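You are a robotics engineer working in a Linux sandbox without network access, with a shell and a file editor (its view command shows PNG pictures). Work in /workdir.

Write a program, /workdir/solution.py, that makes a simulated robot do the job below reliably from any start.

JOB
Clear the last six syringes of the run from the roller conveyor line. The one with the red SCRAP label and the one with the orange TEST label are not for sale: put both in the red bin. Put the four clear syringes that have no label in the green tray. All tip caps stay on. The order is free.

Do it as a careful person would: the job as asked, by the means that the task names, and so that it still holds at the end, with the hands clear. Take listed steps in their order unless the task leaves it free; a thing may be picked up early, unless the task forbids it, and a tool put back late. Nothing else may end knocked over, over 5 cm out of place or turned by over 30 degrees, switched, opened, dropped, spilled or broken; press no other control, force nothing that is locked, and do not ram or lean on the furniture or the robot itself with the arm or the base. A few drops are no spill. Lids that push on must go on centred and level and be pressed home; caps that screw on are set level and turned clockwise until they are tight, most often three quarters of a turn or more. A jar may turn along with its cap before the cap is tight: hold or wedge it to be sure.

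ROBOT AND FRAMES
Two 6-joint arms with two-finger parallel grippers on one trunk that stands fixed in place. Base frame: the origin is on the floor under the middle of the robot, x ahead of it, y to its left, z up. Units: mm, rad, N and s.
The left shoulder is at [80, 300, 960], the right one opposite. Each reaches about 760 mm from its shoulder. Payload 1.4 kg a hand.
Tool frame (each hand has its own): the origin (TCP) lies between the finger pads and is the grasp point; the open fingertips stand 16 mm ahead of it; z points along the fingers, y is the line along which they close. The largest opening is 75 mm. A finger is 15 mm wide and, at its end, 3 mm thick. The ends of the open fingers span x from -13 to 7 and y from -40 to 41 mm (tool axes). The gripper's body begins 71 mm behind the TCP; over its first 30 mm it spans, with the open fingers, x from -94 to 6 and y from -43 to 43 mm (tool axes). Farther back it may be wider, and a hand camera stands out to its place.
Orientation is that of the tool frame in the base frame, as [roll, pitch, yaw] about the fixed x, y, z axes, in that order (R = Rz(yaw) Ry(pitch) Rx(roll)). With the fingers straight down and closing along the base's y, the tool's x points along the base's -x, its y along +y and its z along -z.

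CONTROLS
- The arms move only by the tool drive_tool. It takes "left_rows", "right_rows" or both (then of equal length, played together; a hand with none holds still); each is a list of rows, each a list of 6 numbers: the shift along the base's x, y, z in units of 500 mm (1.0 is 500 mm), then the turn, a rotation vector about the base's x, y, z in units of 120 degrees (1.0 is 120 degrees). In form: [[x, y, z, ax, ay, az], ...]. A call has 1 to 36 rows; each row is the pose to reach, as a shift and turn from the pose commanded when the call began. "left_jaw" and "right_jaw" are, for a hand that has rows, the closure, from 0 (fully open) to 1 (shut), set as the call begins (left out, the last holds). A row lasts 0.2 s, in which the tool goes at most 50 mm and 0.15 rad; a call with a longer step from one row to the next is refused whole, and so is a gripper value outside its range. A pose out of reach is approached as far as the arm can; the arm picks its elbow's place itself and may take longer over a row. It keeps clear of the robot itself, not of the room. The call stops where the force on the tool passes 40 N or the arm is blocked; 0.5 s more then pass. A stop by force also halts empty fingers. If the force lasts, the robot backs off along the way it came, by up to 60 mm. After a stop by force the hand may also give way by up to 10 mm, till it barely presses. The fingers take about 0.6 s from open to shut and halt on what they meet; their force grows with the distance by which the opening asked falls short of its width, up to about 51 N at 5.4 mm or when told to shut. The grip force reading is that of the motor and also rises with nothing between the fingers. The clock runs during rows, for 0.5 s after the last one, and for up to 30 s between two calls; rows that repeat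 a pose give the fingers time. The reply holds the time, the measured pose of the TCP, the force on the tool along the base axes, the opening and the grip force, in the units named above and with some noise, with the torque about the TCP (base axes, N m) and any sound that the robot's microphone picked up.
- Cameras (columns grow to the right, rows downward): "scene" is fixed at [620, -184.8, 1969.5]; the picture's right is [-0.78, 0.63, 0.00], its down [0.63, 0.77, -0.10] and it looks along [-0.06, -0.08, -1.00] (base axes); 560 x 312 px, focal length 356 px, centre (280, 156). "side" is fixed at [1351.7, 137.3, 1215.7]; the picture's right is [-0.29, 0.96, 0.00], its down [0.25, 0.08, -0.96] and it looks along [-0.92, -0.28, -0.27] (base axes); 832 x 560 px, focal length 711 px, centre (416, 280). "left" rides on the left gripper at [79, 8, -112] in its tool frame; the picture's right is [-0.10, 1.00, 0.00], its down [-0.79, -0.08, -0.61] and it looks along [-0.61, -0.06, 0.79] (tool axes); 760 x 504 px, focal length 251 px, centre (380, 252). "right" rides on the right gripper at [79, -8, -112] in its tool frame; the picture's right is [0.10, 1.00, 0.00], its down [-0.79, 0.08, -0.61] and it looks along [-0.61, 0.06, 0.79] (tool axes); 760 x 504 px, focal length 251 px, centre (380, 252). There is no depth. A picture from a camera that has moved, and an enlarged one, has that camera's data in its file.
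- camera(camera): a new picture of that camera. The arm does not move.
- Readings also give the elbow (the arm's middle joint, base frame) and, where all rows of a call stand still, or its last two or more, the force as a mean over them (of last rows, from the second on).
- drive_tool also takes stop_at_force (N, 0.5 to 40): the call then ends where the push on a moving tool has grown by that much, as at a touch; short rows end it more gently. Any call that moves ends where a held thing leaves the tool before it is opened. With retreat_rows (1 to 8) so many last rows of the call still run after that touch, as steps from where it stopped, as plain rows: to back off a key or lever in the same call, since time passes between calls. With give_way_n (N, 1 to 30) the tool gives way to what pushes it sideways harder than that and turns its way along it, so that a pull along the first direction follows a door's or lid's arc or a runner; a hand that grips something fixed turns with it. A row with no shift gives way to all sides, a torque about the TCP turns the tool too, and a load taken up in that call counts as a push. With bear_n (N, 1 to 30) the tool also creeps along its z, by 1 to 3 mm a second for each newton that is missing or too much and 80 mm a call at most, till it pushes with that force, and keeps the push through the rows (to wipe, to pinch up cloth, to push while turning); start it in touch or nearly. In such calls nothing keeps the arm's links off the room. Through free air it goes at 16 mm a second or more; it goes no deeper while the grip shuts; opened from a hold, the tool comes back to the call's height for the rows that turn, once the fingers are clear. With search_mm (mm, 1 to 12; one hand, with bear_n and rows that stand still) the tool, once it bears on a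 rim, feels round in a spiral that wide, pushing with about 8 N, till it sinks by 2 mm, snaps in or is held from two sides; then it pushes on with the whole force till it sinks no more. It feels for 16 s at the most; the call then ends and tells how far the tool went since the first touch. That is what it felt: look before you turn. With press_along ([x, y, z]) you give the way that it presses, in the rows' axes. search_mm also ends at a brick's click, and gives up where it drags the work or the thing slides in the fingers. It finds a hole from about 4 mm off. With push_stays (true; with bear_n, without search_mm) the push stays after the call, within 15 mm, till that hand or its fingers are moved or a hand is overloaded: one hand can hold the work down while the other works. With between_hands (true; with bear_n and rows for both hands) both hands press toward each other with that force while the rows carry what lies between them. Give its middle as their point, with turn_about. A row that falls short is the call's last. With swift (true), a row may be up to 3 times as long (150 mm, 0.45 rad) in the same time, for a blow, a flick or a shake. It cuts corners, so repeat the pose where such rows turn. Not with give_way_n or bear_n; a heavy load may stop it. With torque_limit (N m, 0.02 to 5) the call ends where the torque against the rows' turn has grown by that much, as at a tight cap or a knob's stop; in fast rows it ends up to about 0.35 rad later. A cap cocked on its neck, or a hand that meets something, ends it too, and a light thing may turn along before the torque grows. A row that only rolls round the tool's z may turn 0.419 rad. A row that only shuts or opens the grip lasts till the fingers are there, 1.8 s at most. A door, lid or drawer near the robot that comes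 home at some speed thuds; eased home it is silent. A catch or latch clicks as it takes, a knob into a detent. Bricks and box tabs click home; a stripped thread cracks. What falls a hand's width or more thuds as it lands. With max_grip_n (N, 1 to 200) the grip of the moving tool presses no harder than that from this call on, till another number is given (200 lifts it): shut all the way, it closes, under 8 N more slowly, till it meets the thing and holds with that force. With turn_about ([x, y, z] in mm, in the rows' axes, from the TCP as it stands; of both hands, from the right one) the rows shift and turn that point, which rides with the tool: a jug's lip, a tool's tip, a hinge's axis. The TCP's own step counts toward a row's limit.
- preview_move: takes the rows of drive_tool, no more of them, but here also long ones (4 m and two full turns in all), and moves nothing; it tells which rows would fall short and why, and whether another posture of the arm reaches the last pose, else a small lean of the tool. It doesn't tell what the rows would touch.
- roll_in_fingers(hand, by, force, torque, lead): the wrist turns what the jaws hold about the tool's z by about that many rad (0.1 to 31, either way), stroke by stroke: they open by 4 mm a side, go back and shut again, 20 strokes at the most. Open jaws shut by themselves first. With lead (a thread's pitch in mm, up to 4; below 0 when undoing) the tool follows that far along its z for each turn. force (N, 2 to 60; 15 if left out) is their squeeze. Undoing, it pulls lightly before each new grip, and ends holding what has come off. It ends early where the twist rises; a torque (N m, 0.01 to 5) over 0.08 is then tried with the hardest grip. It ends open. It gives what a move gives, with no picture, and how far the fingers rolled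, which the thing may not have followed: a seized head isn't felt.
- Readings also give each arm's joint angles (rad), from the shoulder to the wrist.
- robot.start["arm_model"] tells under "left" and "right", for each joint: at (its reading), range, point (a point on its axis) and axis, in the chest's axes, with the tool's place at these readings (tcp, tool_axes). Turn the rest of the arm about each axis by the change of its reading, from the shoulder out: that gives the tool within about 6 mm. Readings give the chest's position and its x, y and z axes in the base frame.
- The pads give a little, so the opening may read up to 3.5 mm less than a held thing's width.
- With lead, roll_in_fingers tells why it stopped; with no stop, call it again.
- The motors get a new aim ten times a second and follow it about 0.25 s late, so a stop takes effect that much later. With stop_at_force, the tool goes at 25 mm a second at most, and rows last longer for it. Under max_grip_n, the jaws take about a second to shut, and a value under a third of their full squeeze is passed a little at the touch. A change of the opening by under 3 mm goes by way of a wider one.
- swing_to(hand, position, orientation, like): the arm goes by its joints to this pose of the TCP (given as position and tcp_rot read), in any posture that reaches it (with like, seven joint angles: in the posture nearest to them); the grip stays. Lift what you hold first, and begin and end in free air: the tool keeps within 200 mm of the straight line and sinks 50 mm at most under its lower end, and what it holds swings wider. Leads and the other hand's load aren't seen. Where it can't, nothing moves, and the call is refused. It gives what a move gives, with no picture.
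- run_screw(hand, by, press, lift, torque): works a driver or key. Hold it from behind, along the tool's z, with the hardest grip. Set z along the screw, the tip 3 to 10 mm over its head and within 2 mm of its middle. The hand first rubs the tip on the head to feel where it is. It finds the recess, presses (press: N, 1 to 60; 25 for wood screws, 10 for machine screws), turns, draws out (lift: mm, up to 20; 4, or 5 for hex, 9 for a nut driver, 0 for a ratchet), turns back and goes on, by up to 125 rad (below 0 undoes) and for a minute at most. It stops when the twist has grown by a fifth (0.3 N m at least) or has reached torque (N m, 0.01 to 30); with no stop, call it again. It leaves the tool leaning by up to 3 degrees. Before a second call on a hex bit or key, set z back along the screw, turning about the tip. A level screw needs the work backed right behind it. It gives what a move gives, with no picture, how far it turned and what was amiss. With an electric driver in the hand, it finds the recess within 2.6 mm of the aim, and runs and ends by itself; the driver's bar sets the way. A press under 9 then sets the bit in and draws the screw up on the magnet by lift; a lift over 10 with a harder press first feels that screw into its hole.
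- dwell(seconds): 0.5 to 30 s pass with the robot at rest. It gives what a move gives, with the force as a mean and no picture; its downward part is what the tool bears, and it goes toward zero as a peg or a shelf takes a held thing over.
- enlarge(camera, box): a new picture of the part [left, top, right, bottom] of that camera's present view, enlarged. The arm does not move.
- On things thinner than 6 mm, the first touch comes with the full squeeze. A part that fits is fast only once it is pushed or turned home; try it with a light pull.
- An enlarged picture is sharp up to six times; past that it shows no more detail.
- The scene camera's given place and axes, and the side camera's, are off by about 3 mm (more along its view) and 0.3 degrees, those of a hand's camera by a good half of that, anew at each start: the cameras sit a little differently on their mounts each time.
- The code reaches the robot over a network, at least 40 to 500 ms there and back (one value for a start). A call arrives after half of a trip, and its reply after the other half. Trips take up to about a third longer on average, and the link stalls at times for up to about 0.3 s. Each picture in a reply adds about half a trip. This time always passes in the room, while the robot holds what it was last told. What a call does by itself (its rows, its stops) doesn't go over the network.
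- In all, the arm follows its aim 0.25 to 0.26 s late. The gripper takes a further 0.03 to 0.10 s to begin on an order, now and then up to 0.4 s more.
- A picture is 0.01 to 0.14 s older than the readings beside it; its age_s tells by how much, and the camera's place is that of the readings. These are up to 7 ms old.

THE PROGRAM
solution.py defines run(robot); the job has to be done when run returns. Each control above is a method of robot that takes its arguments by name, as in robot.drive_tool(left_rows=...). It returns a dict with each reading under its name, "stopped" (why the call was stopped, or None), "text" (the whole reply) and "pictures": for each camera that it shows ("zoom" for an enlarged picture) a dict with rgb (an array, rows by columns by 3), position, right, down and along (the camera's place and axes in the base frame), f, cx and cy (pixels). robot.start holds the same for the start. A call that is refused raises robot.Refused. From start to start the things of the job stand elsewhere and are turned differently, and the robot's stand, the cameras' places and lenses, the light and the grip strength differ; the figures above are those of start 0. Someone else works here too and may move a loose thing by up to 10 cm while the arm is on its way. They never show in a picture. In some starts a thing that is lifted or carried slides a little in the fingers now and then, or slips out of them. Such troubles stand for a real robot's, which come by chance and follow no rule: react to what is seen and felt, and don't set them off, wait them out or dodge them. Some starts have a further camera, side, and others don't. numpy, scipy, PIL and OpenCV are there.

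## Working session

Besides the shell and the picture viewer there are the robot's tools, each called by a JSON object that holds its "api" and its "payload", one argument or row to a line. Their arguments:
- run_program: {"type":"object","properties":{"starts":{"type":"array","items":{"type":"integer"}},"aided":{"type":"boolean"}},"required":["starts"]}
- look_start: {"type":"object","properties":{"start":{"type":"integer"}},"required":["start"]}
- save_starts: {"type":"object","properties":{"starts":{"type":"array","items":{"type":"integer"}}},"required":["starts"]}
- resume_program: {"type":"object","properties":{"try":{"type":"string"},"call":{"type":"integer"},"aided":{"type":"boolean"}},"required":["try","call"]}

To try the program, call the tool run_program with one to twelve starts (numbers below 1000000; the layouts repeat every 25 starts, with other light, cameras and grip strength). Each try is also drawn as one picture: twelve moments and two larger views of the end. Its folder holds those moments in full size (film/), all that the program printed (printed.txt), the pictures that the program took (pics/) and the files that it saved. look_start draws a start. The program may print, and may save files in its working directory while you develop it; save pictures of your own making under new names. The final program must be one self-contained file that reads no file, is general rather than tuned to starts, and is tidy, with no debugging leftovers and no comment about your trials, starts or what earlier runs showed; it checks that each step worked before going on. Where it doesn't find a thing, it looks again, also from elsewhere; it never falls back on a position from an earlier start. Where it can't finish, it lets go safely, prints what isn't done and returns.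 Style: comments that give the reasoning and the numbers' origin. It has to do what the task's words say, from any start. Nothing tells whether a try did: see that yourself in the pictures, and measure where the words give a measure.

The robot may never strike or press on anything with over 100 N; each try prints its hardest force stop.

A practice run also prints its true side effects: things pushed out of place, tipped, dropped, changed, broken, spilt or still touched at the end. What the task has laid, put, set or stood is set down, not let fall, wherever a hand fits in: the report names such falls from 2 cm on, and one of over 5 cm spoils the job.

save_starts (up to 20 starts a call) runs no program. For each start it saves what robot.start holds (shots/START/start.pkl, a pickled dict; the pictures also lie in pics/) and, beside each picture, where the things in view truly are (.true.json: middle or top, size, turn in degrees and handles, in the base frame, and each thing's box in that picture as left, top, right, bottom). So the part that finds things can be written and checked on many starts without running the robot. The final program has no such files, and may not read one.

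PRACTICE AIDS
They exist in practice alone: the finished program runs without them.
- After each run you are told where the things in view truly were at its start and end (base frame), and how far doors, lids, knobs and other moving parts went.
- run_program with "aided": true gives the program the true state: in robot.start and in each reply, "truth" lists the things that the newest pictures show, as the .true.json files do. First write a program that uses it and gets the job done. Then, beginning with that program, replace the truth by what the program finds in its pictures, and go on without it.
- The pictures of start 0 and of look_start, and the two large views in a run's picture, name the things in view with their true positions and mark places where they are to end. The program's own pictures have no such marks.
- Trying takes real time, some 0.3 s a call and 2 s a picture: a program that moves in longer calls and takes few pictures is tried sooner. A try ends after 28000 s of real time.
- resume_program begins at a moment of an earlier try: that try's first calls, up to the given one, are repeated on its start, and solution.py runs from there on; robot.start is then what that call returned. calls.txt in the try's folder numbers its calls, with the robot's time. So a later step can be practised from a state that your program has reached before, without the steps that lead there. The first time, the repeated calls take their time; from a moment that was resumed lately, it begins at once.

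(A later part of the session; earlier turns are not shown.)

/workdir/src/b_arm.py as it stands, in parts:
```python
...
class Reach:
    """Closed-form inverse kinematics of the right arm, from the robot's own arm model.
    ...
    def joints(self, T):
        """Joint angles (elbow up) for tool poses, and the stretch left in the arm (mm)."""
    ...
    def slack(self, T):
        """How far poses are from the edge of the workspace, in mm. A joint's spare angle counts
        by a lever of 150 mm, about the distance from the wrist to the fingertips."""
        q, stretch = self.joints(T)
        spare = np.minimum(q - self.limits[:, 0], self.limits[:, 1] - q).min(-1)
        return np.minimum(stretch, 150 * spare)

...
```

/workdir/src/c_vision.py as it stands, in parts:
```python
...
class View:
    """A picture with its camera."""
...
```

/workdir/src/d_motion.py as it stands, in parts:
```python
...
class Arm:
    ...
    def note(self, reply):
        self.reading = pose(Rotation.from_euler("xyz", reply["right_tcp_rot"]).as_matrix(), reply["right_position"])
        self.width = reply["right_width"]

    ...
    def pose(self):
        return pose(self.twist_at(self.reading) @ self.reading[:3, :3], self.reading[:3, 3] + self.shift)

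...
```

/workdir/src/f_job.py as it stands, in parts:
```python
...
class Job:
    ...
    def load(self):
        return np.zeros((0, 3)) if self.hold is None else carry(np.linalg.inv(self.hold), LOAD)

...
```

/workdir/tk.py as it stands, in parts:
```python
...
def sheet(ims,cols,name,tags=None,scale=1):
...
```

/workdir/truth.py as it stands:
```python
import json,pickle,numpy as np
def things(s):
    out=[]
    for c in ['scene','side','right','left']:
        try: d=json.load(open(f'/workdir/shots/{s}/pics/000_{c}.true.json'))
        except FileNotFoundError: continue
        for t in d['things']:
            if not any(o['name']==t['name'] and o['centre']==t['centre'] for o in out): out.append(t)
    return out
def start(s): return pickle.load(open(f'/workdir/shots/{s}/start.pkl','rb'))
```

{"api": "run_program", "payload": {
  "starts": [0,1,2,3,4,23],
  "aided": true
}}

```text
start 0: the program crashed; ended at 4 s after 2 calls; force stops 0; side effects: none; picture: runs/008_start0/film.png
truly, at the start (base frame, mm): syringe middle [770.0, -316.0, 890.0], turned 45.0 degrees; syringe tray middle [683.0, -89.0, 872.0], turned 115.0 degrees; syringe middle [680.0, -405.0, 890.0], turned 45.0 degrees; syringe middle [634.0, -450.0, 890.0], turned 45.0 degrees; syringe middle [589.0, -495.0, 890.0], turned 45.0 degrees; test syringe middle [722.0, -357.0, 890.0], turned -135.0 degrees; reject bin middle [573.0, 42.0, 897.0], turned 135.0 degrees; scrap syringe middle [542.0, -537.0, 890.0], turned -135.0 degrees; sponge middle [530.0, 219.0, 876.0]; tip cap middle [543.0, -448.0, 891.0], turned 45.0 degrees; tip cap middle [495.0, -490.0, 890.0], turned -135.0 degrees; tip cap middle [587.0, -403.0, 891.0], turned 45.0 degrees; tip cap middle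 [633.0, -359.0, 891.0], turned 45.0 degrees; roller chain middle [641.0, -434.0, 879.0], slid to -0.0 (shut -4.0, open 36.0); tip cap middle [675.0, -311.0, 890.0], turned -135.0 degrees; syringe plunger middle [604.0, -510.0, 890.0], slid to 0.0 (shut 0.0, open 66.0)
truly, at the end (base frame, mm): syringe middle [770.0, -316.0, 890.0], turned 45.0 degrees; syringe tray middle [683.0, -89.0, 872.0], turned 115.0 degrees; syringe middle [680.0, -405.0, 890.0], turned 45.0 degrees; syringe middle [634.0, -450.0, 890.0], turned 45.0 degrees; syringe middle [589.0, -495.0, 890.0], turned 45.0 degrees; test syringe middle [722.0, -357.0, 890.0], turned -135.0 degrees; reject bin middle [573.0, 42.0, 897.0], turned 135.0 degrees; scrap syringe middle [542.0, -537.0, 890.0], turned -135.0 degrees; sponge middle [530.0, 219.0, 876.0]; kitchen scale middle [746.0, 350.0, 869.0], turned 135.0 degrees; kitchen scale tare button middle [768.0, 450.0, 879.0], slid to -0.0 (shut 0.0, open 2.0); tip cap middle [495.0, -490.0, 890.0], turned -135.0 degrees; tip cap middle [543.0, -448.0, 891.0], turned 45.0 degrees; tip cap middle [587.0, -403.0, 891.0], turned 45.0 degrees; batch card middle [760.0, 60.0, 860.0], turned 139.0 degrees; tip cap middle [633.0, -359.0, 891.0], turned 45.0 degrees
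truly, parts that move: roller chain slides from -4 (shut) to 36 (open) mm: -0 at the start, -0 to -0 on the way, -0 at the end; syringe plunger slides from 0 (shut) to 66 (open) mm: 0 at the start, 0 to 0 on the way, 0 at the end; kitchen scale tare button slides from 0 (shut) to 2 (open) mm: -0 at the start, -0 to -0 on the way, -0 at the end
Traceback (most recent call last):
  File "solution.py", line 971, in run
    take(); job.park(); robot.camera(camera='scene'); take(); POS.extend(s.pose for s in c.syringes); tiles(robot,c)
                                                      ~~~~^^
  File "solution.py", line 969, in take
    W=true_world(robot.truth); c.line=W['line']; c.boxes={TRAY:W['tray'],BIN:W['bin']}; c.syringes=[Syringe(S,n!='syringe') for S,n in W['syr']]
  File "solution.py", line 944, in true_world
    ch=[t for t in T if t['name']=='roller chain'][0]; ax=-np.array(ch['axis']); ax=unit(ax); h=np.arctan2(ax[1],ax[0])+np.pi/2
       ~~~~~~~~~~~~~~~~~~~~~~~~~~~~~~~~~~~~~~~~~~~^^^
IndexError: list index out of range

start 1: the program ran to its end; ended at 40 s after 28 calls; force stops 0; side effects: syringe is still touched; picture: runs/008_start1/film.png
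truly, at the start (base frame, mm): syringe middle [521.0, -568.0, 890.0], turned 0.0 degrees; syringe tray middle [636.0, -345.0, 870.0], turned 179.0 degrees; syringe middle [394.0, -567.0, 890.0], turned 0.0 degrees; syringe middle [331.0, -566.0, 890.0], turned 0.0 degrees; syringe middle [267.0, -567.0, 890.0], turned 0.0 degrees; test syringe middle [458.0, -563.0, 890.0], turned 180.0 degrees; reject bin middle [635.0, -175.0, 897.0], turned 90.0 degrees; scrap syringe middle [204.0, -563.0, 890.0], turned 180.0 degrees; syringe plunger middle [204.0, -584.0, 890.0], slid to -0.0 (shut 0.0, open 66.0); tip cap middle [203.0, -497.0, 890.0], turned 180.0 degrees; syringe plunger middle [267.0, -588.0, 890.0], slid to 0.0 (shut 0.0, open 66.0); tip cap middle [267.0, -501.0, 891.0], turned 0.0 degrees; syringe plunger middle [331.0, -587.0, 890.0], slid to 0.0 (shut 0.0, open 66.0); tip cap middle [331.0, -500.0, 891.0], turned 0.0 degrees; roller chain middle [346.0, -560.0, 879.0], slid to -0.0 (shut -4.0, open 36.0); syringe plunger middle [394.0, -588.0, 890.0], slid to -0.0 (shut 0.0, open 66.0)
truly, at the end (base frame, mm): syringe middle [603.0, -340.0, 904.0], turned 179.0 degrees; syringe tray middle [636.0, -345.0, 870.0], turned 179.0 degrees; syringe middle [394.0, -567.0, 890.0], turned 0.0 degrees; syringe middle [331.0, -566.0, 890.0], turned 0.0 degrees; syringe middle [267.0, -567.0, 890.0], turned 0.0 degrees; test syringe middle [458.0, -563.0, 890.0], turned 180.0 degrees; reject bin middle [635.0, -175.0, 897.0], turned 90.0 degrees; scrap syringe middle [203.0, -563.0, 890.0], turned -180.0 degrees; syringe plunger middle [604.0, -319.0, 904.0], slid to 0.0 (shut 0.0, open 66.0); tip cap middle [602.0, -406.0, 904.0], turned 179.0 degrees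; batch card middle [780.0, -295.0, 860.0], turned 94.0 degrees; tip cap middle [458.0, -497.0, 890.0], turned -180.0 degrees; tip cap middle [394.0, -501.0, 890.0], turned 0.0 degrees; syringe plunger middle [458.0, -584.0, 890.0], slid to 0.0 (shut 0.0, open 66.0); tip cap middle [331.0, -500.0, 891.0], turned 0.0 degrees; syringe plunger middle [394.0, -588.0, 890.0], slid to 0.0 (shut 0.0, open 66.0)
truly, parts that move: syringe plunger slides from 0 (shut) to 66 (open) mm: -0 at the start, -0 to -0 on the way, 0 at the end; roller chain slides from -4 (shut) to 36 (open) mm: -0 at the start, -0 to -0 on the way, 0 at the end; speed dial turns from 0 (shut) to 100 (open) degrees: 50 at the start, 50 to 50 on the way, 50 at the end; conveyor emergency stop slides from 0 (shut) to 8 (open) mm: 0 at the start, 0 to 0 on the way, 0 at the end
 37.1 TROUBLE the green tray is no longer in its place

start 2: the program ran to its end; ended at 283 s after 162 calls; force stops 0; side effects: none; picture: runs/008_start2/film.png
truly, at the start (base frame, mm): syringe middle [471.0, -568.0, 890.0], turned 0.0 degrees; syringe tray middle [585.0, -330.0, 870.0], turned 90.0 degrees; syringe middle [344.0, -567.0, 890.0], turned 0.0 degrees; syringe middle [281.0, -566.0, 890.0], turned 0.0 degrees; syringe middle [217.0, -567.0, 890.0], turned 0.0 degrees; test syringe middle [408.0, -563.0, 890.0], turned 180.0 degrees; reject bin middle [570.0, -168.0, 897.0], turned 79.0 degrees; scrap syringe middle [154.0, -563.0, 890.0], turned 180.0 degrees; syringe plunger middle [154.0, -584.0, 890.0], slid to -0.0 (shut 0.0, open 66.0); tip cap middle [153.0, -497.0, 890.0], turned 180.0 degrees; syringe plunger middle [217.0, -588.0, 890.0], slid to 0.0 (shut 0.0,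 open 66.0); tip cap middle [217.0, -501.0, 891.0], turned 0.0 degrees; syringe plunger middle [281.0, -587.0, 890.0], slid to 0.0 (shut 0.0, open 66.0); tip cap middle [281.0, -500.0, 891.0], turned 0.0 degrees; roller chain middle [296.0, -560.0, 879.0], slid to -0.0 (shut -4.0, open 36.0); syringe plunger middle [344.0, -588.0, 890.0], slid to -0.0 (shut 0.0, open 66.0)
truly, at the end (base frame, mm): syringe middle [595.0, -346.0, 875.0], turned 93.0 degrees; syringe tray middle [585.0, -328.0, 870.0], turned 90.0 degrees; syringe middle [595.0, -310.0, 875.0], turned 89.0 degrees; syringe middle [594.0, -379.0, 875.0], turned 88.0 degrees; syringe middle [596.0, -281.0, 875.0], turned 93.0 degrees; test syringe middle [587.0, -141.0, 875.0], turned -100.0 degrees; reject bin middle [570.0, -167.0, 897.0], turned 79.0 degrees; scrap syringe middle [580.0, -181.0, 875.0], turned -102.0 degrees; tip cap middle [515.0, -168.0, 872.0], turned -102.0 degrees; tip cap middle [523.0, -127.0, 872.0], turned -100.0 degrees; tip cap middle [530.0, -280.0, 872.0], turned 93.0 degrees; tip cap middle [529.0, -311.0, 872.0], turned 89.0 degrees; tip cap middle [529.0, -347.0, 872.0], turned 93.0 degrees; tip cap middle [528.0, -379.0, 872.0], turned 88.0 degrees; syringe plunger middle [601.0, -185.0, 876.0], slid to -0.0 (shut 0.0, open 66.0); syringe plunger middle [608.0, -146.0, 876.0], slid to -0.0 (shut 0.0, open 66.0)
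truly, parts that move: syringe plunger slides from 0 (shut) to 66 (open) mm: -0 at the start, -0 to -0 on the way, -0 at the end; roller chain slides from -4 (shut) to 36 (open) mm: -0 at the start, -0 to -0 on the way, -0 at the end; speed dial turns from 0 (shut) to 100 (open) degrees: 50 at the start, 50 to 50 on the way, 50 at the end; conveyor emergency stop slides from 0 (shut) to 8 (open) mm: 0 at the start, 0 to 0 on the way, 0 at the end

start 3: the program ran to its end; ended at 265 s after 156 calls; force stops 0; side effects: none; picture: runs/008_start3/film.png
truly, at the start (base frame, mm): syringe middle [521.0, -568.0, 890.0], turned 0.0 degrees; syringe tray middle [622.0, -354.0, 872.0], turned -80.0 degrees; syringe middle [394.0, -567.0, 890.0], turned 0.0 degrees; syringe middle [331.0, -566.0, 890.0], turned 0.0 degrees; syringe middle [267.0, -567.0, 890.0], turned 0.0 degrees; test syringe middle [458.0, -563.0, 890.0], turned 180.0 degrees; reject bin middle [614.0, -161.0, 897.0], turned -86.0 degrees; scrap syringe middle [204.0, -563.0, 890.0], turned 180.0 degrees; tip cap middle [203.0, -497.0, 890.0], turned 180.0 degrees; syringe plunger middle [204.0, -584.0, 890.0], slid to -0.0 (shut 0.0, open 66.0); tip cap middle [267.0, -501.0, 891.0], turned 0.0 degrees; syringe plunger middle [267.0, -588.0, 890.0], slid to 0.0 (shut 0.0, open 66.0); tip cap middle [331.0, -500.0, 891.0], turned 0.0 degrees; syringe plunger middle [331.0, -587.0, 890.0], slid to 0.0 (shut 0.0, open 66.0); roller chain middle [346.0, -560.0, 879.0], slid to -0.0 (shut -4.0, open 36.0); tip cap middle [394.0, -501.0, 891.0], turned 0.0 degrees
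truly, at the end (base frame, mm): syringe middle [632.0, -362.0, 877.0], turned 102.0 degrees; syringe tray middle [622.0, -352.0, 872.0], turned -80.0 degrees; syringe middle [629.0, -328.0, 876.0], turned 93.0 degrees; syringe middle [638.0, -395.0, 877.0], turned 95.0 degrees; syringe middle [621.0, -298.0, 876.0], turned 102.0 degrees; test syringe middle [626.0, -144.0, 875.0], turned -83.0 degrees; reject bin middle [614.0, -161.0, 897.0], turned -86.0 degrees; scrap syringe middle [631.0, -201.0, 875.0], turned -84.0 degrees; tip cap middle [565.0, -201.0, 872.0], turned -84.0 degrees; tip cap middle [561.0, -149.0, 872.0], turned -83.0 degrees; tip cap middle [557.0, -311.0, 873.0], turned 102.0 degrees; tip cap middle [564.0, -340.0, 874.0], turned 93.0 degrees; tip cap middle [567.0, -375.0, 874.0], turned 102.0 degrees; roller chain middle [346.0, -560.0, 879.0], slid to -0.0 (shut -4.0, open 36.0); tip cap middle [573.0, -408.0, 875.0], turned 95.0 degrees; syringe plunger middle [642.0, -294.0, 876.0], slid to 0.0 (shut 0.0, open 66.0)
truly, parts that move: syringe plunger slides from 0 (shut) to 66 (open) mm: -0 at the start, -0 to -0 on the way, 0 at the end; roller chain slides from -4 (shut) to 36 (open) mm: -0 at the start, -0 to -0 on the way, -0 at the end; speed dial turns from 0 (shut) to 100 (open) degrees: 50 at the start, 50 to 50 on the way, 50 at the end; conveyor emergency stop slides from 0 (shut) to 8 (open) mm: 0 at the start, 0 to 0 on the way, 0 at the end

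start 4: the program ran to its end; ended at 214 s after 149 calls; force stops 0; side effects: none; picture: runs/008_start4/film.png
truly, at the start (base frame, mm): syringe middle [521.0, -568.0, 890.0], turned 0.0 degrees; syringe tray middle [616.0, -343.0, 872.0], turned 68.0 degrees; syringe middle [394.0, -567.0, 890.0], turned 0.0 degrees; syringe middle [331.0, -566.0, 890.0], turned 0.0 degrees; syringe middle [267.0, -567.0, 890.0], turned 0.0 degrees; test syringe middle [458.0, -563.0, 890.0], turned 180.0 degrees; reject bin middle [704.0, -154.0, 897.0], turned 92.0 degrees; scrap syringe middle [204.0, -563.0, 890.0], turned 180.0 degrees; syringe plunger middle [204.0, -584.0, 890.0], slid to -0.0 (shut 0.0, open 66.0); tip cap middle [203.0, -497.0, 890.0], turned 180.0 degrees; tip cap middle [267.0, -501.0, 891.0], turned 0.0 degrees; syringe plunger middle [267.0, -588.0, 890.0], slid to 0.0 (shut 0.0, open 66.0); syringe plunger middle [331.0, -587.0, 890.0], slid to 0.0 (shut 0.0, open 66.0); tip cap middle [331.0, -500.0, 891.0], turned 0.0 degrees; roller chain middle [346.0, -560.0, 879.0], slid to -0.0 (shut -4.0, open 36.0); tip cap middle [394.0, -501.0, 891.0], turned 0.0 degrees
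truly, at the end (base frame, mm): syringe middle [634.0, -328.0, 876.0], turned 68.0 degrees; syringe tray middle [615.0, -344.0, 872.0], turned 68.0 degrees; syringe middle [621.0, -357.0, 877.0], turned 63.0 degrees; syringe middle [644.0, -298.0, 875.0], turned 66.0 degrees; syringe middle [607.0, -389.0, 878.0], turned 69.0 degrees; test syringe middle [706.0, -116.0, 875.0], turned -101.0 degrees; reject bin middle [699.0, -155.0, 897.0], turned 91.0 degrees; scrap syringe middle [715.0, -155.0, 875.0], turned -115.0 degrees; tip cap middle [560.0, -333.0, 874.0], turned 63.0 degrees; tip cap middle [545.0, -365.0, 875.0], turned 69.0 degrees; tip cap middle [573.0, -303.0, 873.0], turned 68.0 degrees; tip cap middle [583.0, -274.0, 873.0], turned 66.0 degrees; roller chain middle [346.0, -560.0, 879.0], slid to -0.0 (shut -4.0, open 36.0); tip cap middle [641.0, -103.0, 872.0], turned -101.0 degrees; tip cap middle [655.0, -129.0, 872.0], turned -115.0 degrees
truly, parts that move: syringe plunger slides from 0 (shut) to 66 (open) mm: -0 at the start, -0 to -0 on the way, -0 at the end; roller chain slides from -4 (shut) to 36 (open) mm: -0 at the start, -0 to -0 on the way, -0 at the end; speed dial turns from 0 (shut) to 100 (open) degrees: 50 at the start, 50 to 50 on the way, 50 at the end; conveyor emergency stop slides from 0 (shut) to 8 (open) mm: 0 at the start, 0 to 0 on the way, 0 at the end

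start 23: the program ran to its end; ended at 331 s after 156 calls; force stops 0; side effects: none; picture: runs/008_start23/film.png
truly, at the start (base frame, mm): syringe middle [571.0, -568.0, 890.0], turned 0.0 degrees; syringe tray middle [660.0, -332.0, 872.0], turned 18.0 degrees; syringe middle [444.0, -567.0, 890.0], turned 0.0 degrees; syringe middle [381.0, -566.0, 890.0], turned 0.0 degrees; syringe middle [317.0, -567.0, 890.0], turned 0.0 degrees; test syringe middle [508.0, -563.0, 890.0], turned 180.0 degrees; reject bin middle [651.0, -113.0, 897.0], turned -3.0 degrees; scrap syringe middle [254.0, -563.0, 890.0], turned 180.0 degrees; tip cap middle [253.0, -497.0, 890.0], turned 180.0 degrees; syringe plunger middle [254.0, -584.0, 890.0], slid to -0.0 (shut 0.0, open 66.0); tip cap middle [317.0, -501.0, 891.0], turned 0.0 degrees; syringe plunger middle [317.0, -588.0, 890.0], slid to 0.0 (shut 0.0, open 66.0); tip cap middle [381.0, -500.0, 891.0], turned 0.0 degrees; syringe plunger middle [381.0, -587.0, 890.0], slid to 0.0 (shut 0.0, open 66.0); roller chain middle [396.0, -560.0, 879.0], slid to -0.0 (shut -4.0, open 36.0); tip cap middle [444.0, -501.0, 891.0], turned 0.0 degrees
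truly, at the end (base frame, mm): syringe middle [616.0, -355.0, 877.0], turned 20.0 degrees; syringe tray middle [660.0, -332.0, 872.0], turned 18.0 degrees; syringe middle [639.0, -330.0, 877.0], turned 64.0 degrees; syringe middle [705.0, -307.0, 876.0], turned 25.0 degrees; syringe middle [673.0, -318.0, 877.0], turned -163.0 degrees; test syringe middle [688.0, -108.0, 875.0], turned -4.0 degrees; reject bin middle [645.0, -114.0, 897.0], turned -6.0 degrees; scrap syringe middle [646.0, -106.0, 875.0], turned 12.0 degrees; tip cap middle [595.0, -293.0, 873.0], turned 20.0 degrees; roller chain middle [396.0, -560.0, 879.0], slid to -0.0 (shut -4.0, open 36.0); syringe plunger middle [633.0, -310.0, 877.0], slid to 0.0 (shut 0.0, open 66.0); syringe plunger middle [622.0, -375.0, 878.0], slid to -0.0 (shut 0.0, open 66.0); syringe plunger middle [641.0, -86.0, 876.0], slid to -0.0 (shut 0.0, open 66.0)
truly, parts that move: syringe plunger slides from 0 (shut) to 66 (open) mm: -0 at the start, -0 to -0 on the way, -0 at the end; roller chain slides from -4 (shut) to 36 (open) mm: -0 at the start, -0 to -0 on the way, -0 at the end; conveyor emergency stop slides from 0 (shut) to 8 (open) mm: 0 at the start, 0 to 0 on the way, 0 at the end; speed dial turns from 0 (shut) to 100 (open) degrees: 50 at the start, 50 to 50 on the way, 50 at the end
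```

```bash
cd /workdir; python - <<'EOF'
from dv import *
ims=[];tags=[]
for s in range(25):
    T=TR.things(s); t=[x for x in T if x['name']=='syringe tray'][0]; b=[x for x in T if x['name']=='reject bin'][0]
    print(s,t['size'],t['foot_top_z'],b['size'],{tuple(x['size']) for x in T if x['name'].endswith('syringe')})
EOF
tail -8 runs/008_start1/notes.txt
cat > fits.py <<'EOF'
import sys,glob,cv2
from tk import *
ims=[]
for a in sys.argv[1:]:
    r,s,ks=a.split(':'); d='/workdir/runs/%03d_start%s'%(int(r),s)
    ims+=[cv2.imread(d+'/fit%03d.jpg'%int(k))[...,::-1] for k in ks.split(',')]
sheet(ims,2,'a',scale=0.85)
EOF
python fits.py 8:1:6,8 8:23:6,28 8:3:8 8:4:48
```

```text
0 [142.0, 176.0, 20.0] [860.0, 883.0] [125.0, 185.0, 75.0] {(27.0, 27.0, 118.0)}
1 [142.0, 176.0, 20.0] [860.0, 880.0] [125.0, 185.0, 75.0] {(27.0, 27.0, 118.0)}
2 [142.0, 176.0, 20.0] [860.0, 880.0] [125.0, 185.0, 75.0] {(27.0, 27.0, 118.0)}
3 [142.0, 176.0, 20.0] [860.0, 883.0] [125.0, 185.0, 75.0] {(27.0, 27.0, 118.0)}
4 [142.0, 176.0, 20.0] [860.0, 883.0] [125.0, 185.0, 75.0] {(27.0, 27.0, 118.0)}
5 [142.0, 176.0, 20.0] [860.0, 880.0] [125.0, 185.0, 75.0] {(27.0, 27.0, 118.0)}
6 [142.0, 176.0, 20.0] [860.0, 880.0] [125.0, 185.0, 75.0] {(27.0, 27.0, 118.0)}
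7 [142.0, 176.0, 20.0] [860.0, 880.0] [125.0, 185.0, 75.0] {(27.0, 27.0, 118.0)}
8 [142.0, 176.0, 20.0] [860.0, 880.0] [125.0, 185.0, 75.0] {(27.0, 27.0, 118.0)}
9 [142.0, 176.0, 20.0] [860.0, 880.0] [125.0, 185.0, 75.0] {(27.0, 27.0, 118.0)}
10 [142.0, 176.0, 20.0] [860.0, 883.0] [125.0, 185.0, 75.0] {(27.0, 27.0, 118.0)}
11 [142.0, 176.0, 20.0] [860.0, 880.0] [125.0, 185.0, 75.0] {(27.0, 27.0, 118.0)}
12 [142.0, 176.0, 20.0] [860.0, 883.0] [125.0, 185.0, 75.0] {(27.0, 27.0, 118.0)}
13 [142.0, 176.0, 20.0] [860.0, 880.0] [125.0, 185.0, 75.0] {(27.0, 27.0, 118.0)}
14 [142.0, 176.0, 20.0] [860.0, 880.0] [125.0, 185.0, 75.0] {(27.0, 27.0, 118.0)}
15 [142.0, 176.0, 20.0] [860.0, 880.0] [125.0, 185.0, 75.0] {(27.0, 27.0, 118.0)}
16 [142.0, 176.0, 20.0] [860.0, 880.0] [125.0, 185.0, 75.0] {(27.0, 27.0, 118.0)}
17 [142.0, 176.0, 20.0] [860.0, 880.0] [125.0, 185.0, 75.0] {(27.0, 27.0, 118.0)}
18 [142.0, 176.0, 20.0] [860.0, 883.0] [125.0, 185.0, 75.0] {(27.0, 27.0, 118.0)}
19 [142.0, 176.0, 20.0] [860.0, 880.0] [125.0, 185.0, 75.0] {(27.0, 27.0, 118.0)}
20 [142.0, 176.0, 20.0] [860.0, 880.0] [125.0, 185.0, 75.0] {(27.0, 27.0, 118.0)}
21 [142.0, 176.0, 20.0] [860.0, 880.0] [125.0, 185.0, 75.0] {(27.0, 27.0, 118.0)}
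22 [142.0, 176.0, 20.0] [860.0, 880.0] [125.0, 185.0, 75.0] {(27.0, 27.0, 118.0)}
23 [142.0, 176.0, 20.0] [860.0, 883.0] [125.0, 185.0, 75.0] {(27.0, 27.0, 118.0)}
24 [142.0, 176.0, 20.0] [860.0, 880.0] [125.0, 185.0, 75.0] {(27.0, 27.0, 118.0)}
 18.1  fit 3 sight_line* 0.80 689 [ 0.1  2.5 -7.2] [0.8 2.2 0.4]
 18.1  fit 4 sight_line 0.87 158 [-0.   0.3  0. ] [0. 0. 0.]
 21.5 pressed [-1.1 -0.5 16.2]
 23.9 shut 16.9 [ 7.8 -3.9 15.9]
 26.3  fit 5 sight_load 0.96 97 [ 0.  -1.7 -1.3] [2.4 0.  0.6]
 26.3 err [-2.  -2.1 18. ] [-0.7  7.   0.9]
 37.1  fit 6 sight_box* 0.45 245 [-10.    1.7 -13.8] [-1.4  5.9  2.5]
 37.1 TROUBLE the green tray is no longer in its place[ WARN:0@0.022] global loadsave.cpp:275 findDecoder imread_('/workdir/runs/008_start1/fit008.jpg'): can't open/read file: check file path/integrity
Traceback (most recent call last):
  File "/workdir/fits.py", line 6, in <module>
    ims+=[cv2.imread(d+'/fit%03d.jpg'%int(k))[...,::-1] for k in ks.split(',')]
          ~~~~~~~~~~~~~~~~~~~~~~~~~~~~~~~~~~~^^^^^^^^^^
TypeError: 'NoneType' object is not subscriptable
```

View /workdir/view/a.png

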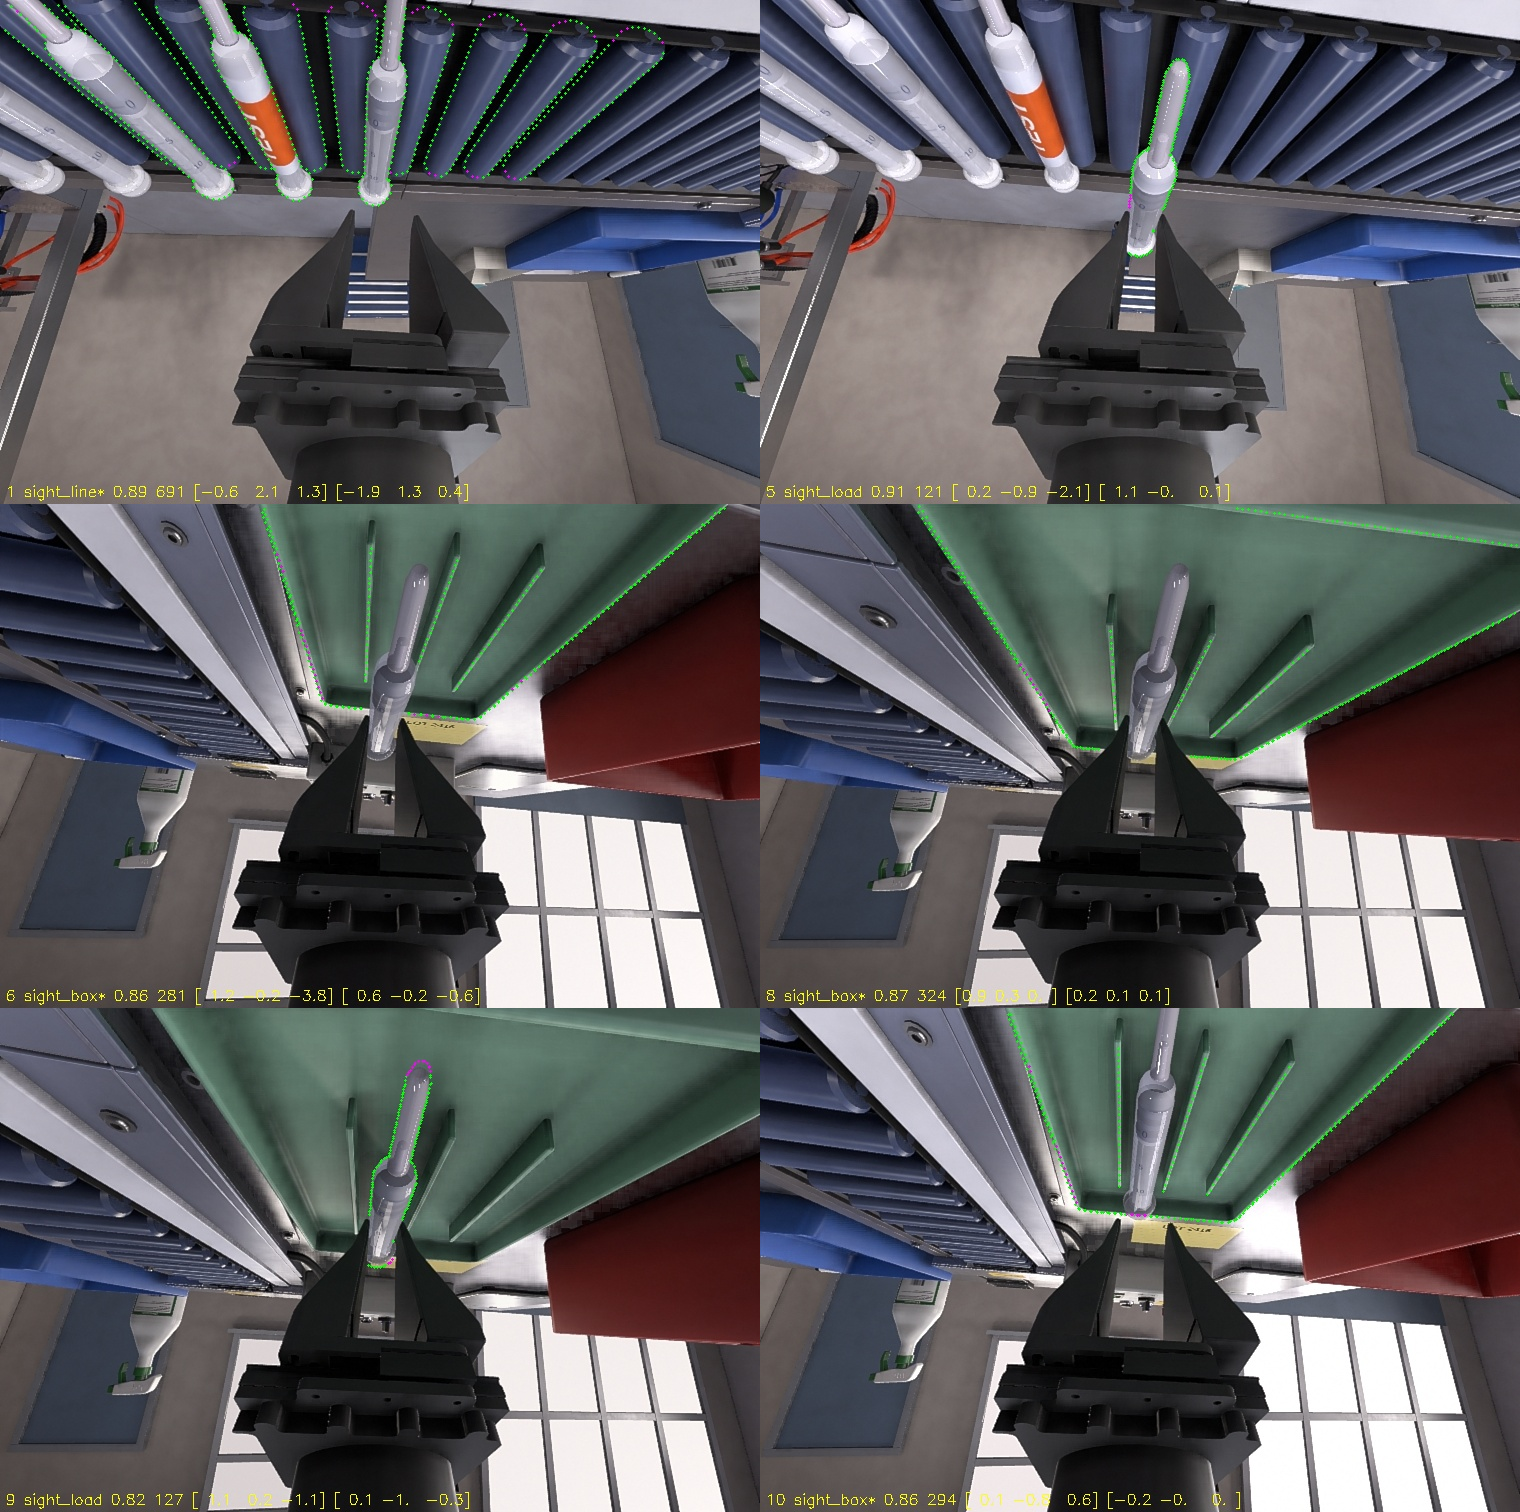

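```bash
cd /workdir; cat runs/008_start1/notes.txt | head -6; python fits.py 8:1:1,3,6 8:23:6; python - <<'EOF'
import pickle,numpy as np
L=pickle.load(open('/workdir/runs/008_start1/log.pkl','rb'))['log']
for e in L:
    if e['name']=='drive_tool': print(e['n'],e['time'],len(e['kw']['right_rows']),np.round(np.array(e['kw']['right_rows'][-1])*[500,500,500,120,120,120],1),e['right_position'],e['right_ft_force'],np.round(e['right_joint angles'],2))
    else: print(e['n'],e['name'])
EOF
```

```text
  0.0  fit 0 find_mount 0.94 111 [ 2.4 -1.5 -1.9] [0. 0. 0.]
  4.5 --- [ 521. -558.] False
 15.0  fit 1 sight_line* 0.86 602 [  0.8  -0.  -10.9] [ 2.   4.2 -1.3]
 15.0  fit 2 sight_line 0.97 130 [0.  4.4 0. ] [0. 0. 0.]
 18.1  fit 3 sight_line* 0.80 689 [ 0.1  2.5 -7.2] [0.8 2.2 0.4]
 18.1  fit 4 sight_line 0.87 158 [-0.   0.3  0. ] [0. 0. 0.]
1 4.5 19 [ 80.2 341.   33.7   5.5 -19.8  29.3] [235.8, -202.0, 1018.8] [-1.0, -1.9, -2.3] [ 0.51 -0.4   0.    1.98  1.22  1.57 -0.01]
2 camera
3 camera
4 enlarge
5 enlarge
6 enlarge
7 enlarge
8 11.7 20 [ 138.5 -185.2  -35.5   -1.1   -8.9  -73.6] [373.8, -381.6, 982.9] [-4.0, 0.5, -1.2] [-0.19 -0.04  0.    1.87  0.9   1.83  0.52]
9 15.0 12 [ 142.7 -183.3  -34.3   -8.9   -5.5  -45.3] [521.0, -566.1, 958.1] [-4.9, 2.9, -0.9] [-0.41  0.9   0.    0.66  1.24  2.16  1.06]
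10 camera
11 16.9 2 [  1.6   4.1 -27.9   1.8   3.7  -1.3] [519.9, -564.6, 912.1] [10.0, -4.6, 0.4] [-0.41  1.1   0.    0.45  1.38  2.16  1.1 ]
12 18.1 2 [ 2.9  0.2  2.2  0.1  0.3 -0.2] [523.5, -565.0, 913.2] [9.0, -4.6, -0.1] [-0.41  1.13  0.    0.38  1.42  2.16  1.1 ]
13 camera
14 19.6 4 [ -1.3   3.5 -21.4   1.5   3.8   0.4] [523.3, -564.7, 916.1] [6.1, -2.9, 0.1] [-0.4   1.12  0.    0.39  1.41  2.17  1.1 ]
15 21.5 5 [ -0.1   3.  -36.    1.2   3.3   0.3] [522.1, -562.2, 903.3] [-4.5, 1.0, 2.1] [-0.4   1.15  0.    0.39  1.42  2.19  1.1 ]
16 23.9 5 [0. 0. 0. 0. 0. 0.] [531.0, -565.6, 903.0] [0.4, -0.5, 3.3] [-0.4   1.14  0.    0.42  1.35  2.18  1.11]
17 26.3 8 [-1.2 -3.9 65.  -3.4 -7.8 -0.1] [520.1, -562.8, 938.9] [4.8, -1.7, -1.2] [-0.4   0.92  0.    0.7   1.23  2.18  1.1 ]
18 camera
19 28.3 4 [ 55.2   1.4   5.3  -6.6 -13.1  -0.4] [573.3, -563.9, 961.5] [-13.3, 2.2, -3.6] [-0.36  0.85  0.    0.83  0.91  2.21  1.14]
20 33.1 20 [ 17.1 124.6  -8.6  -9.2  18.2 100.4] [594.9, -442.5, 953.8] [-9.7, 2.7, -3.0] [-0.31  0.72  0.    1.05  0.75  1.3  -0.39]
21 37.1 15 [ 17.6 101.1 -20.2 -10.6 -16.7  77.8] [606.3, -340.2, 912.8] [3.3, -2.0, -0.1] [-0.22  1.15  0.    0.4   1.48  0.81 -1.81]
22 camera
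23 camera
24 camera
25 enlarge
26 enlarge
27 enlarge
28 enlarge
```

View /workdir/view/a.png

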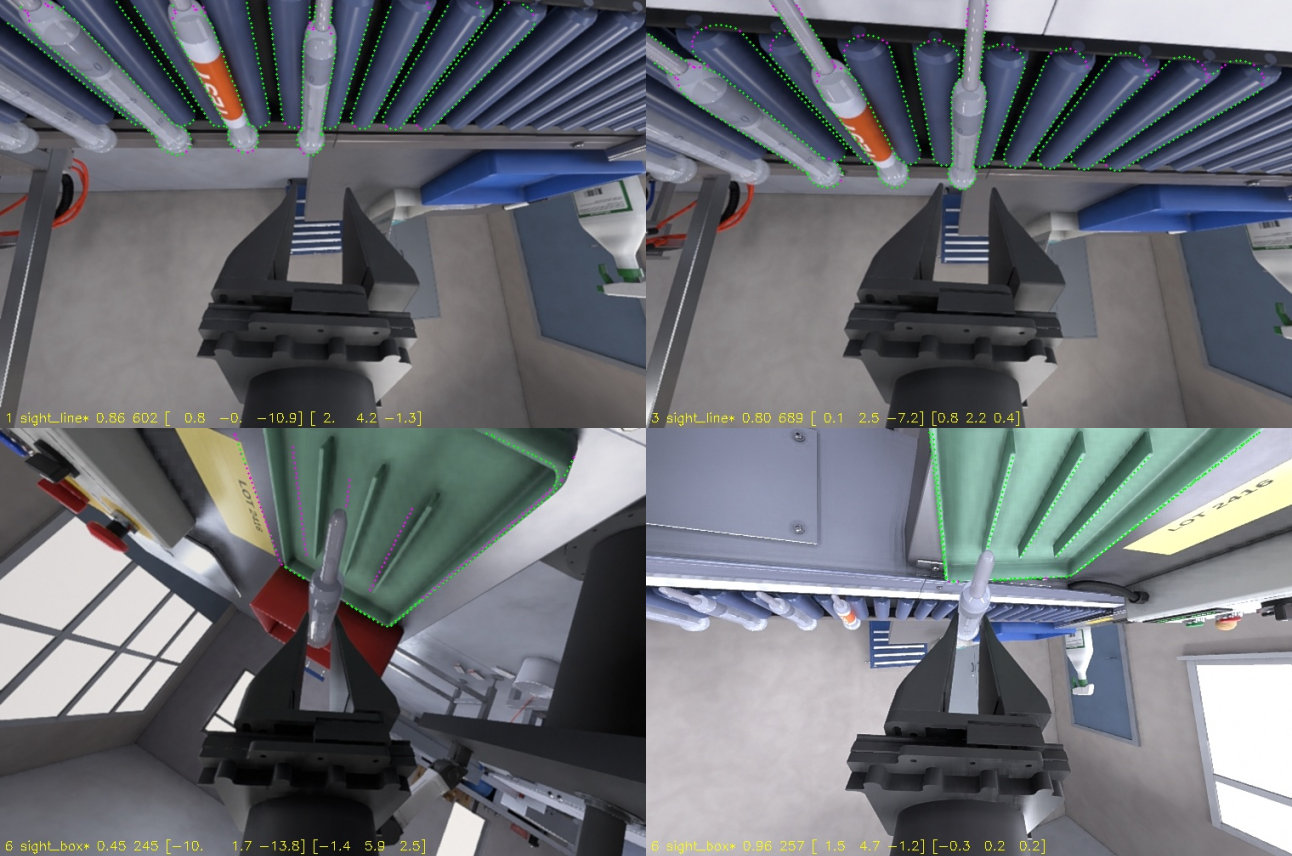

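```bash
cd /workdir; python - <<'EOF'
from dv import *
D=pickle.load(open('/workdir/runs/008_start1/log.pkl','rb')); L=D['log']; r=Reach(D['start']); print(r.limits.round(2), r.links, r.shoulder, r.foot, r.wrist)
print(L[13]['text']); print(L[14]['text'][:200])
for e in L:
    if e['name']=='drive_tool':
        T=pose(Rotation.from_euler('xyz',e['right_tcp_rot']).as_matrix(),e['right_position']); print(e['n'],r.slack(T).round(1),r.joints(T)[0].round(3),np.array(e['right_joint angles'])[[0,1,3,4,5,6]])
import collections,re
C=collections.Counter()
for f in glob.glob('runs/00[78]*/log.pkl'):
    for e in pickle.load(open(f,'rb'))['log']:
        for l in e['text'].split('\n'): C[re.sub(r'[-\d.]+','#',l)[:150]]+=1
for k,v in C.most_common(): print(v,k)
EOF
grep -h "err\|pressed\|down" runs/008_start2/notes.txt | head -14;  grep -h "err\|pressed\|down" runs/008_start23/notes.txt | head -14
```

```text
[[-2.58  3.02]
 [-1.54  2.06]
 [ 0.03  3.05]
 [-1.54  1.54]
 [ 0.03  3.11]
 [-2.06  2.06]] [264.01943103 252.25278844  74.04280195] (19.96246369658256+40.89999999999998j) [  60.  -300.1  919. ] [-4.39172160e+01  1.87159384e-02 -1.66302100e+02]
time: 19.6
left_position: [397.3, 297.8, 889.2]
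left_tcp_rot: [-3.135, 0.002, 3.133]
left_ft_force: [0.0, -0.3, 0.8]
left_moment: [-0.02, -0.02, -0.02]
left_width: 75.0
left_finger_force: 0.1
left_joint angles: [0.003, 0.463, 0.0, 1.618, 1.061, 1.564, -0.003]
left_elbow: [196.8, 298.7, 1197.2]
right_position: [523.3, -564.7, 916.1]
right_tcp_rot: [-3.074, 0.625, 1.59]
right_ft_force: [6.1, -2.9, 0.1]
right_moment: [0.11, 0.06, 0.06]
right_width: 34.1
right_finger_force: 0.0
right_joint angles: [-0.405, 1.124, 0.0, 0.386, 1.414, 2.166, 1.101]
right_elbow: [295.4, -403.9, 1072.6]
right hand out of reach, approached as far as the arm can: row 1 (row 1: the arm can't take that pose from this posture; short by 6.0 mm and 0.035 rad)
right joints allow a turn about the tool's z of: [0.873, 0.0]
chest position: [-0.0, -0.1, 959.9]
chest axes: [[1.0, 0.0, 0.0], [0.0, 1.0, 0.0], [0.0, 0.0, 1.0]]
time: 21.5
left_position: [397.3, 297.8, 889.1]
left_tcp_rot: [-3.135, 0.002, 3.133]
left_ft_force: [-0.4, -0.7, -0.5]
left_moment: [0.02, -0.06, 0.01]
left_width: 75.0
left_finger_force: 0.0
left_joi
1 47.2 [ 0.506 -0.398  1.982  1.221  1.565 -0.008] [ 0.506 -0.398  1.983  1.222  1.566 -0.007]
8 95.9 [-0.187 -0.039  1.871  0.896  1.831  0.52 ] [-0.188 -0.038  1.871  0.897  1.831  0.52 ]
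9 11.7 [-0.41   0.899  0.667  1.236  2.158  1.058] [-0.41   0.901  0.665  1.237  2.159  1.059]
11 3.0 [-0.407  1.097  0.455  1.382  2.165  1.096] [-0.407  1.098  0.452  1.384  2.164  1.096]
12 0.9 [-0.405  1.145  0.356  1.428  2.165  1.102] [-0.407  1.133  0.379  1.415  2.164  1.1  ]
14 1.3 [-0.405  1.125  0.384  1.415  2.165  1.102] [-0.405  1.124  0.386  1.414  2.166  1.101]
15 1.1 [-0.395  1.159  0.371  1.427  2.186  1.105] [-0.396  1.152  0.386  1.419  2.187  1.105]
16 2.3 [-0.396  1.132  0.43   1.351  2.183  1.109] [-0.396  1.136  0.424  1.354  2.183  1.108]
17 13.1 [-0.4    0.925  0.691  1.235  2.178  1.105] [-0.401  0.922  0.698  1.23   2.176  1.103]
19 22.5 [-0.357  0.847  0.832  0.911  2.214  1.139] [-0.358  0.846  0.833  0.911  2.213  1.138]
20 41.2 [-0.311  0.718  1.045  0.752  1.3   -0.395] [-0.311  0.717  1.047  0.75   1.3   -0.394]
21 1.2 [-0.226  1.158  0.379  1.486  0.814 -1.808] [-0.225  1.148  0.398  1.475  0.813 -1.806]
553 time: #
553 left_position: [#, #, #]
553 left_tcp_rot: [#, #, #]
553 left_ft_force: [#, #, #]
553 left_moment: [#, #, #]
553 left_width: #
553 left_finger_force: #
553 left_joint angles: [#, #, #, #, #, #, #]
553 left_elbow: [#, #, #]
553 right_position: [#, #, #]
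553 right_tcp_rot: [#, #, #]
553 right_ft_force: [#, #, #]
553 right_moment: [#, #, #]
553 right_width: #
553 right_finger_force: #
553 right_joint angles: [#, #, #, #, #, #, #]
553 right_elbow: [#, #, #]
553 right joints allow a turn about the tool's z of: [#, #]
553 chest position: [#, #, #]
553 chest axes: [[#, #, #], [#, #, #], [#, #, #]]
204 taken
61 left_mean force: [#, #, #]
61 right_mean force: [#, #, #]
56 # times; it has an f, cx and cy of its own
1 right hand out of reach, approached as far as the arm can: row # (row #: the arm can't take that pose from this posture; short by # mm and # rad)
 23.6 pressed [ 0.2 -0.4  0.5]
 28.5 err [-6.1 -2.   2.1] [-0.4  0.7  3.2]
 45.7 down [ 0.3 -0.1 -0.9]
 50.2 err [-1.5 -1.8  5.5] [1.8 2.7 3.4]
 65.5 pressed [ 0.3 -0.2  0.6]
 70.6 err [-6.2 -4.2  2.5] [-0.4  0.7  3.1]
 90.6 down [1.  0.2 4.9]
 95.5 err [-2.3  1.2  7. ] [1.8 1.9 3.7]
109.8 pressed [ 0.3 -0.3  0.6]
114.7 err [-7.2 -6.1  2.5] [-0.2  0.9  3.1]
132.5 down [-0.  -0.4 -1.4]
136.9 err [-1.5 -2.1  5.5] [1.7 2.6 3.5]
150.4 pressed [ 0.3 -0.2  0.6]
155.3 err [-7.9 -6.4  2.7] [-0.   1.1  3.2]
 24.6 pressed [-0.7  0.2  3.3]
 29.6 err [-0.8  2.5 -6.9] [-0.7 -3.3  2.1]
 41.1 down [ 0.7  0.9 -0.8]
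 45.8 err [-1.6 -3.1 -5.6] [-1.3 -3.3  2.1]
 66.3 pressed [ 0.6 -0.3  0.6]
 71.2 err [ 4.3  8.3 -5.7] [-1.7 -2.1  2.1]
 99.5 down [2.9 0.8 0.6]
105.5 err [ 3.7 -1.4 -9.4] [ 1.6 -1.2  5.4]
122.4 pressed [-0.7  0.2  0.7]
127.6 err [-0.3  5.1 -2.6] [-1.8 -2.   2.3]
146.4 down [ 1.6 -0.1  3.9]
151.3 err [ 1.8 -0.2 -2.8] [-1.4 -1.2  2.5]
172.7 pressed [-0.2 -0.3  0.4]
177.8 err [ 1.6  4.4 -1.8] [-2.4 -1.5  2.3]
```

```bash
cd /workdir; cat > dl.py <<'EOF'
from dv import *
def getlog(r,s):
    D=pickle.load(open('/workdir/runs/%03d_start%d/log.pkl'%(r,s),'rb'))
    return D['start'],D['log']
def pic(e):
    p=dict(list(e['pics'].values())[0]); p['rgb']=cv2.imdecode(p['rgb'],1); return p
def rd(e): return pose(Rotation.from_euler('xyz',e['right_tcp_rot']).as_matrix(),e['right_position'])
EOF
python - <<'EOF'
from dl import *
st,L=getlog(8,1); cam=np.linalg.inv(rd(st))@View(st['pictures']['right']).camera
for n in (10,13,18,22,23):
    e=L[n-1]; v=View(pic(e)); T=v.camera@np.linalg.inv(cam)
    print(n,T[:3,3].round(1),[(t['centre'],t['yaw'],t['tilt']) for t in e['truth'] if t['name'] in('syringe',) and t['centre'][0]>500], e['pics']['right'].get('age_s'))
ims=[pic(L[n-1])['rgb'] for n in (13,18)]
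st,L=getlog(7,14) if 0 else getlog(8,3)
c=[e for e in L if e['name']=='camera' and 'right' in e['pics']]
ims+=[pic(e)['rgb'] for e in c[1:3]]
sheet([i[:330,150:610] for i in ims],2,'a')
EOF
head -9 runs/008_start3/notes.txt
```

```text
10 [ 523.  -567.   961.3] [([521.0, -568.0, 890.0], 0.0, 90)] 0.029
13 [ 524.5 -565.3  918.5] [([521.0, -568.0, 890.0], 0.0, 90)] 0.041
18 [ 518.8 -562.8  937.4] [([509.0, -565.0, 917.0], 0.0, 89)] 0.025
22 [ 605.9 -340.   908.3] [([627.0, -346.0, 941.0], 179.0, 88)] 0.035
23 [ 609.9 -341.   918.3] [([625.0, -345.0, 939.0], 179.0, 88)] 0.034
  0.0  fit 0 find_mount 0.82 120 [-2.3 -0.6  4.4] [0. 0. 0.]
  4.7 --- [ 521. -558.] False
 16.7  fit 1 sight_line* 0.88 663 [-0.3 -2.   1.8] [-0.1 -1.4 -1.2]
 16.7  fit 2 sight_line 0.96 149 [-0.  -0.1  0. ] [0. 0. 0.]
 19.9  fit 3 sight_line* 0.75 663 [-0.1 -0.5  0.2] [-0.1 -0.  -0.2]
 19.9  fit 4 sight_line 0.77 175 [-0.1  0.4  0. ] [0. 0. 0.]
 23.1 pressed [0.5 0.1 0.8]
 25.7 shut 17.0 [-0.1 -0.5  0.3]
 27.9  fit 5 sight_load 0.94 117 [ 0.1 -1.9 -1.3] [0.6 0.  0.1]
```

View /workdir/view/a.png

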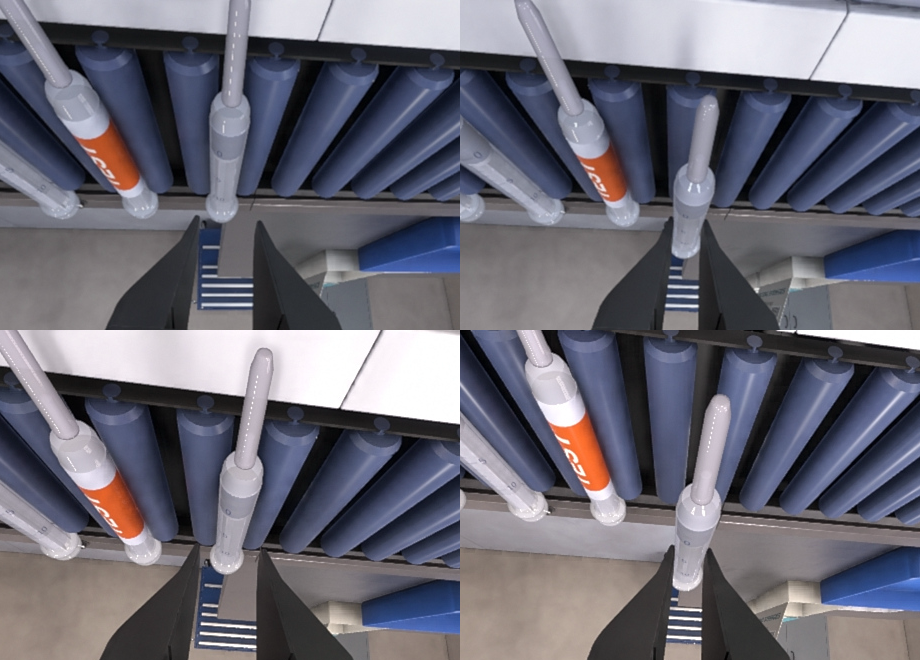

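```bash
cd /workdir; head -30 runs/008_start1/calls.txt | cut -c1-110; cat > solution.py <<'EOF'
import numpy as np
def run(robot):
    def show(r):
        print(r['time'],r['right_position'],r['right_joint angles'],r['right_ft_force'],[t['centre'] for t in r.get('truth',[]) if t['name']=='syringe' and t['centre'][0]>560])
    show(robot.start)
    for i in range(12): show(robot.dwell(seconds=0.5))
    for i in range(3):
        r=robot.camera(camera='right'); print([t['centre'] for t in r.get('truth',[]) if t['name']=='syringe' and t['centre'][0]>560], r['pictures']['right']['position'])
    show(robot.dwell(seconds=5))
    for i in range(3):
        r=robot.camera(camera='right'); print([t['centre'] for t in r.get('truth',[]) if t['name']=='syringe' and t['centre'][0]>560], r['pictures']['right']['position'])
EOF
```

```text
1 4.5 s drive_tool
2 4.8 s camera
3 5.2 s camera
4 5.6 s enlarge
5 6.0 s enlarge
6 6.4 s enlarge
7 6.8 s enlarge
8 11.7 s drive_tool
9 15.0 s drive_tool
10 15.2 s camera
11 16.9 s drive_tool
12 18.1 s drive_tool
13 18.3 s camera
14 19.6 s drive_tool
15 21.5 s drive_tool
16 23.9 s drive_tool
17 26.3 s drive_tool
18 26.5 s camera
19 28.3 s drive_tool
20 33.1 s drive_tool
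21 37.1 s drive_tool
22 37.4 s camera
23 37.8 s camera
24 38.2 s camera
25 38.6 s enlarge
26 39.0 s enlarge
27 39.4 s enlarge
28 39.8 s enlarge
```

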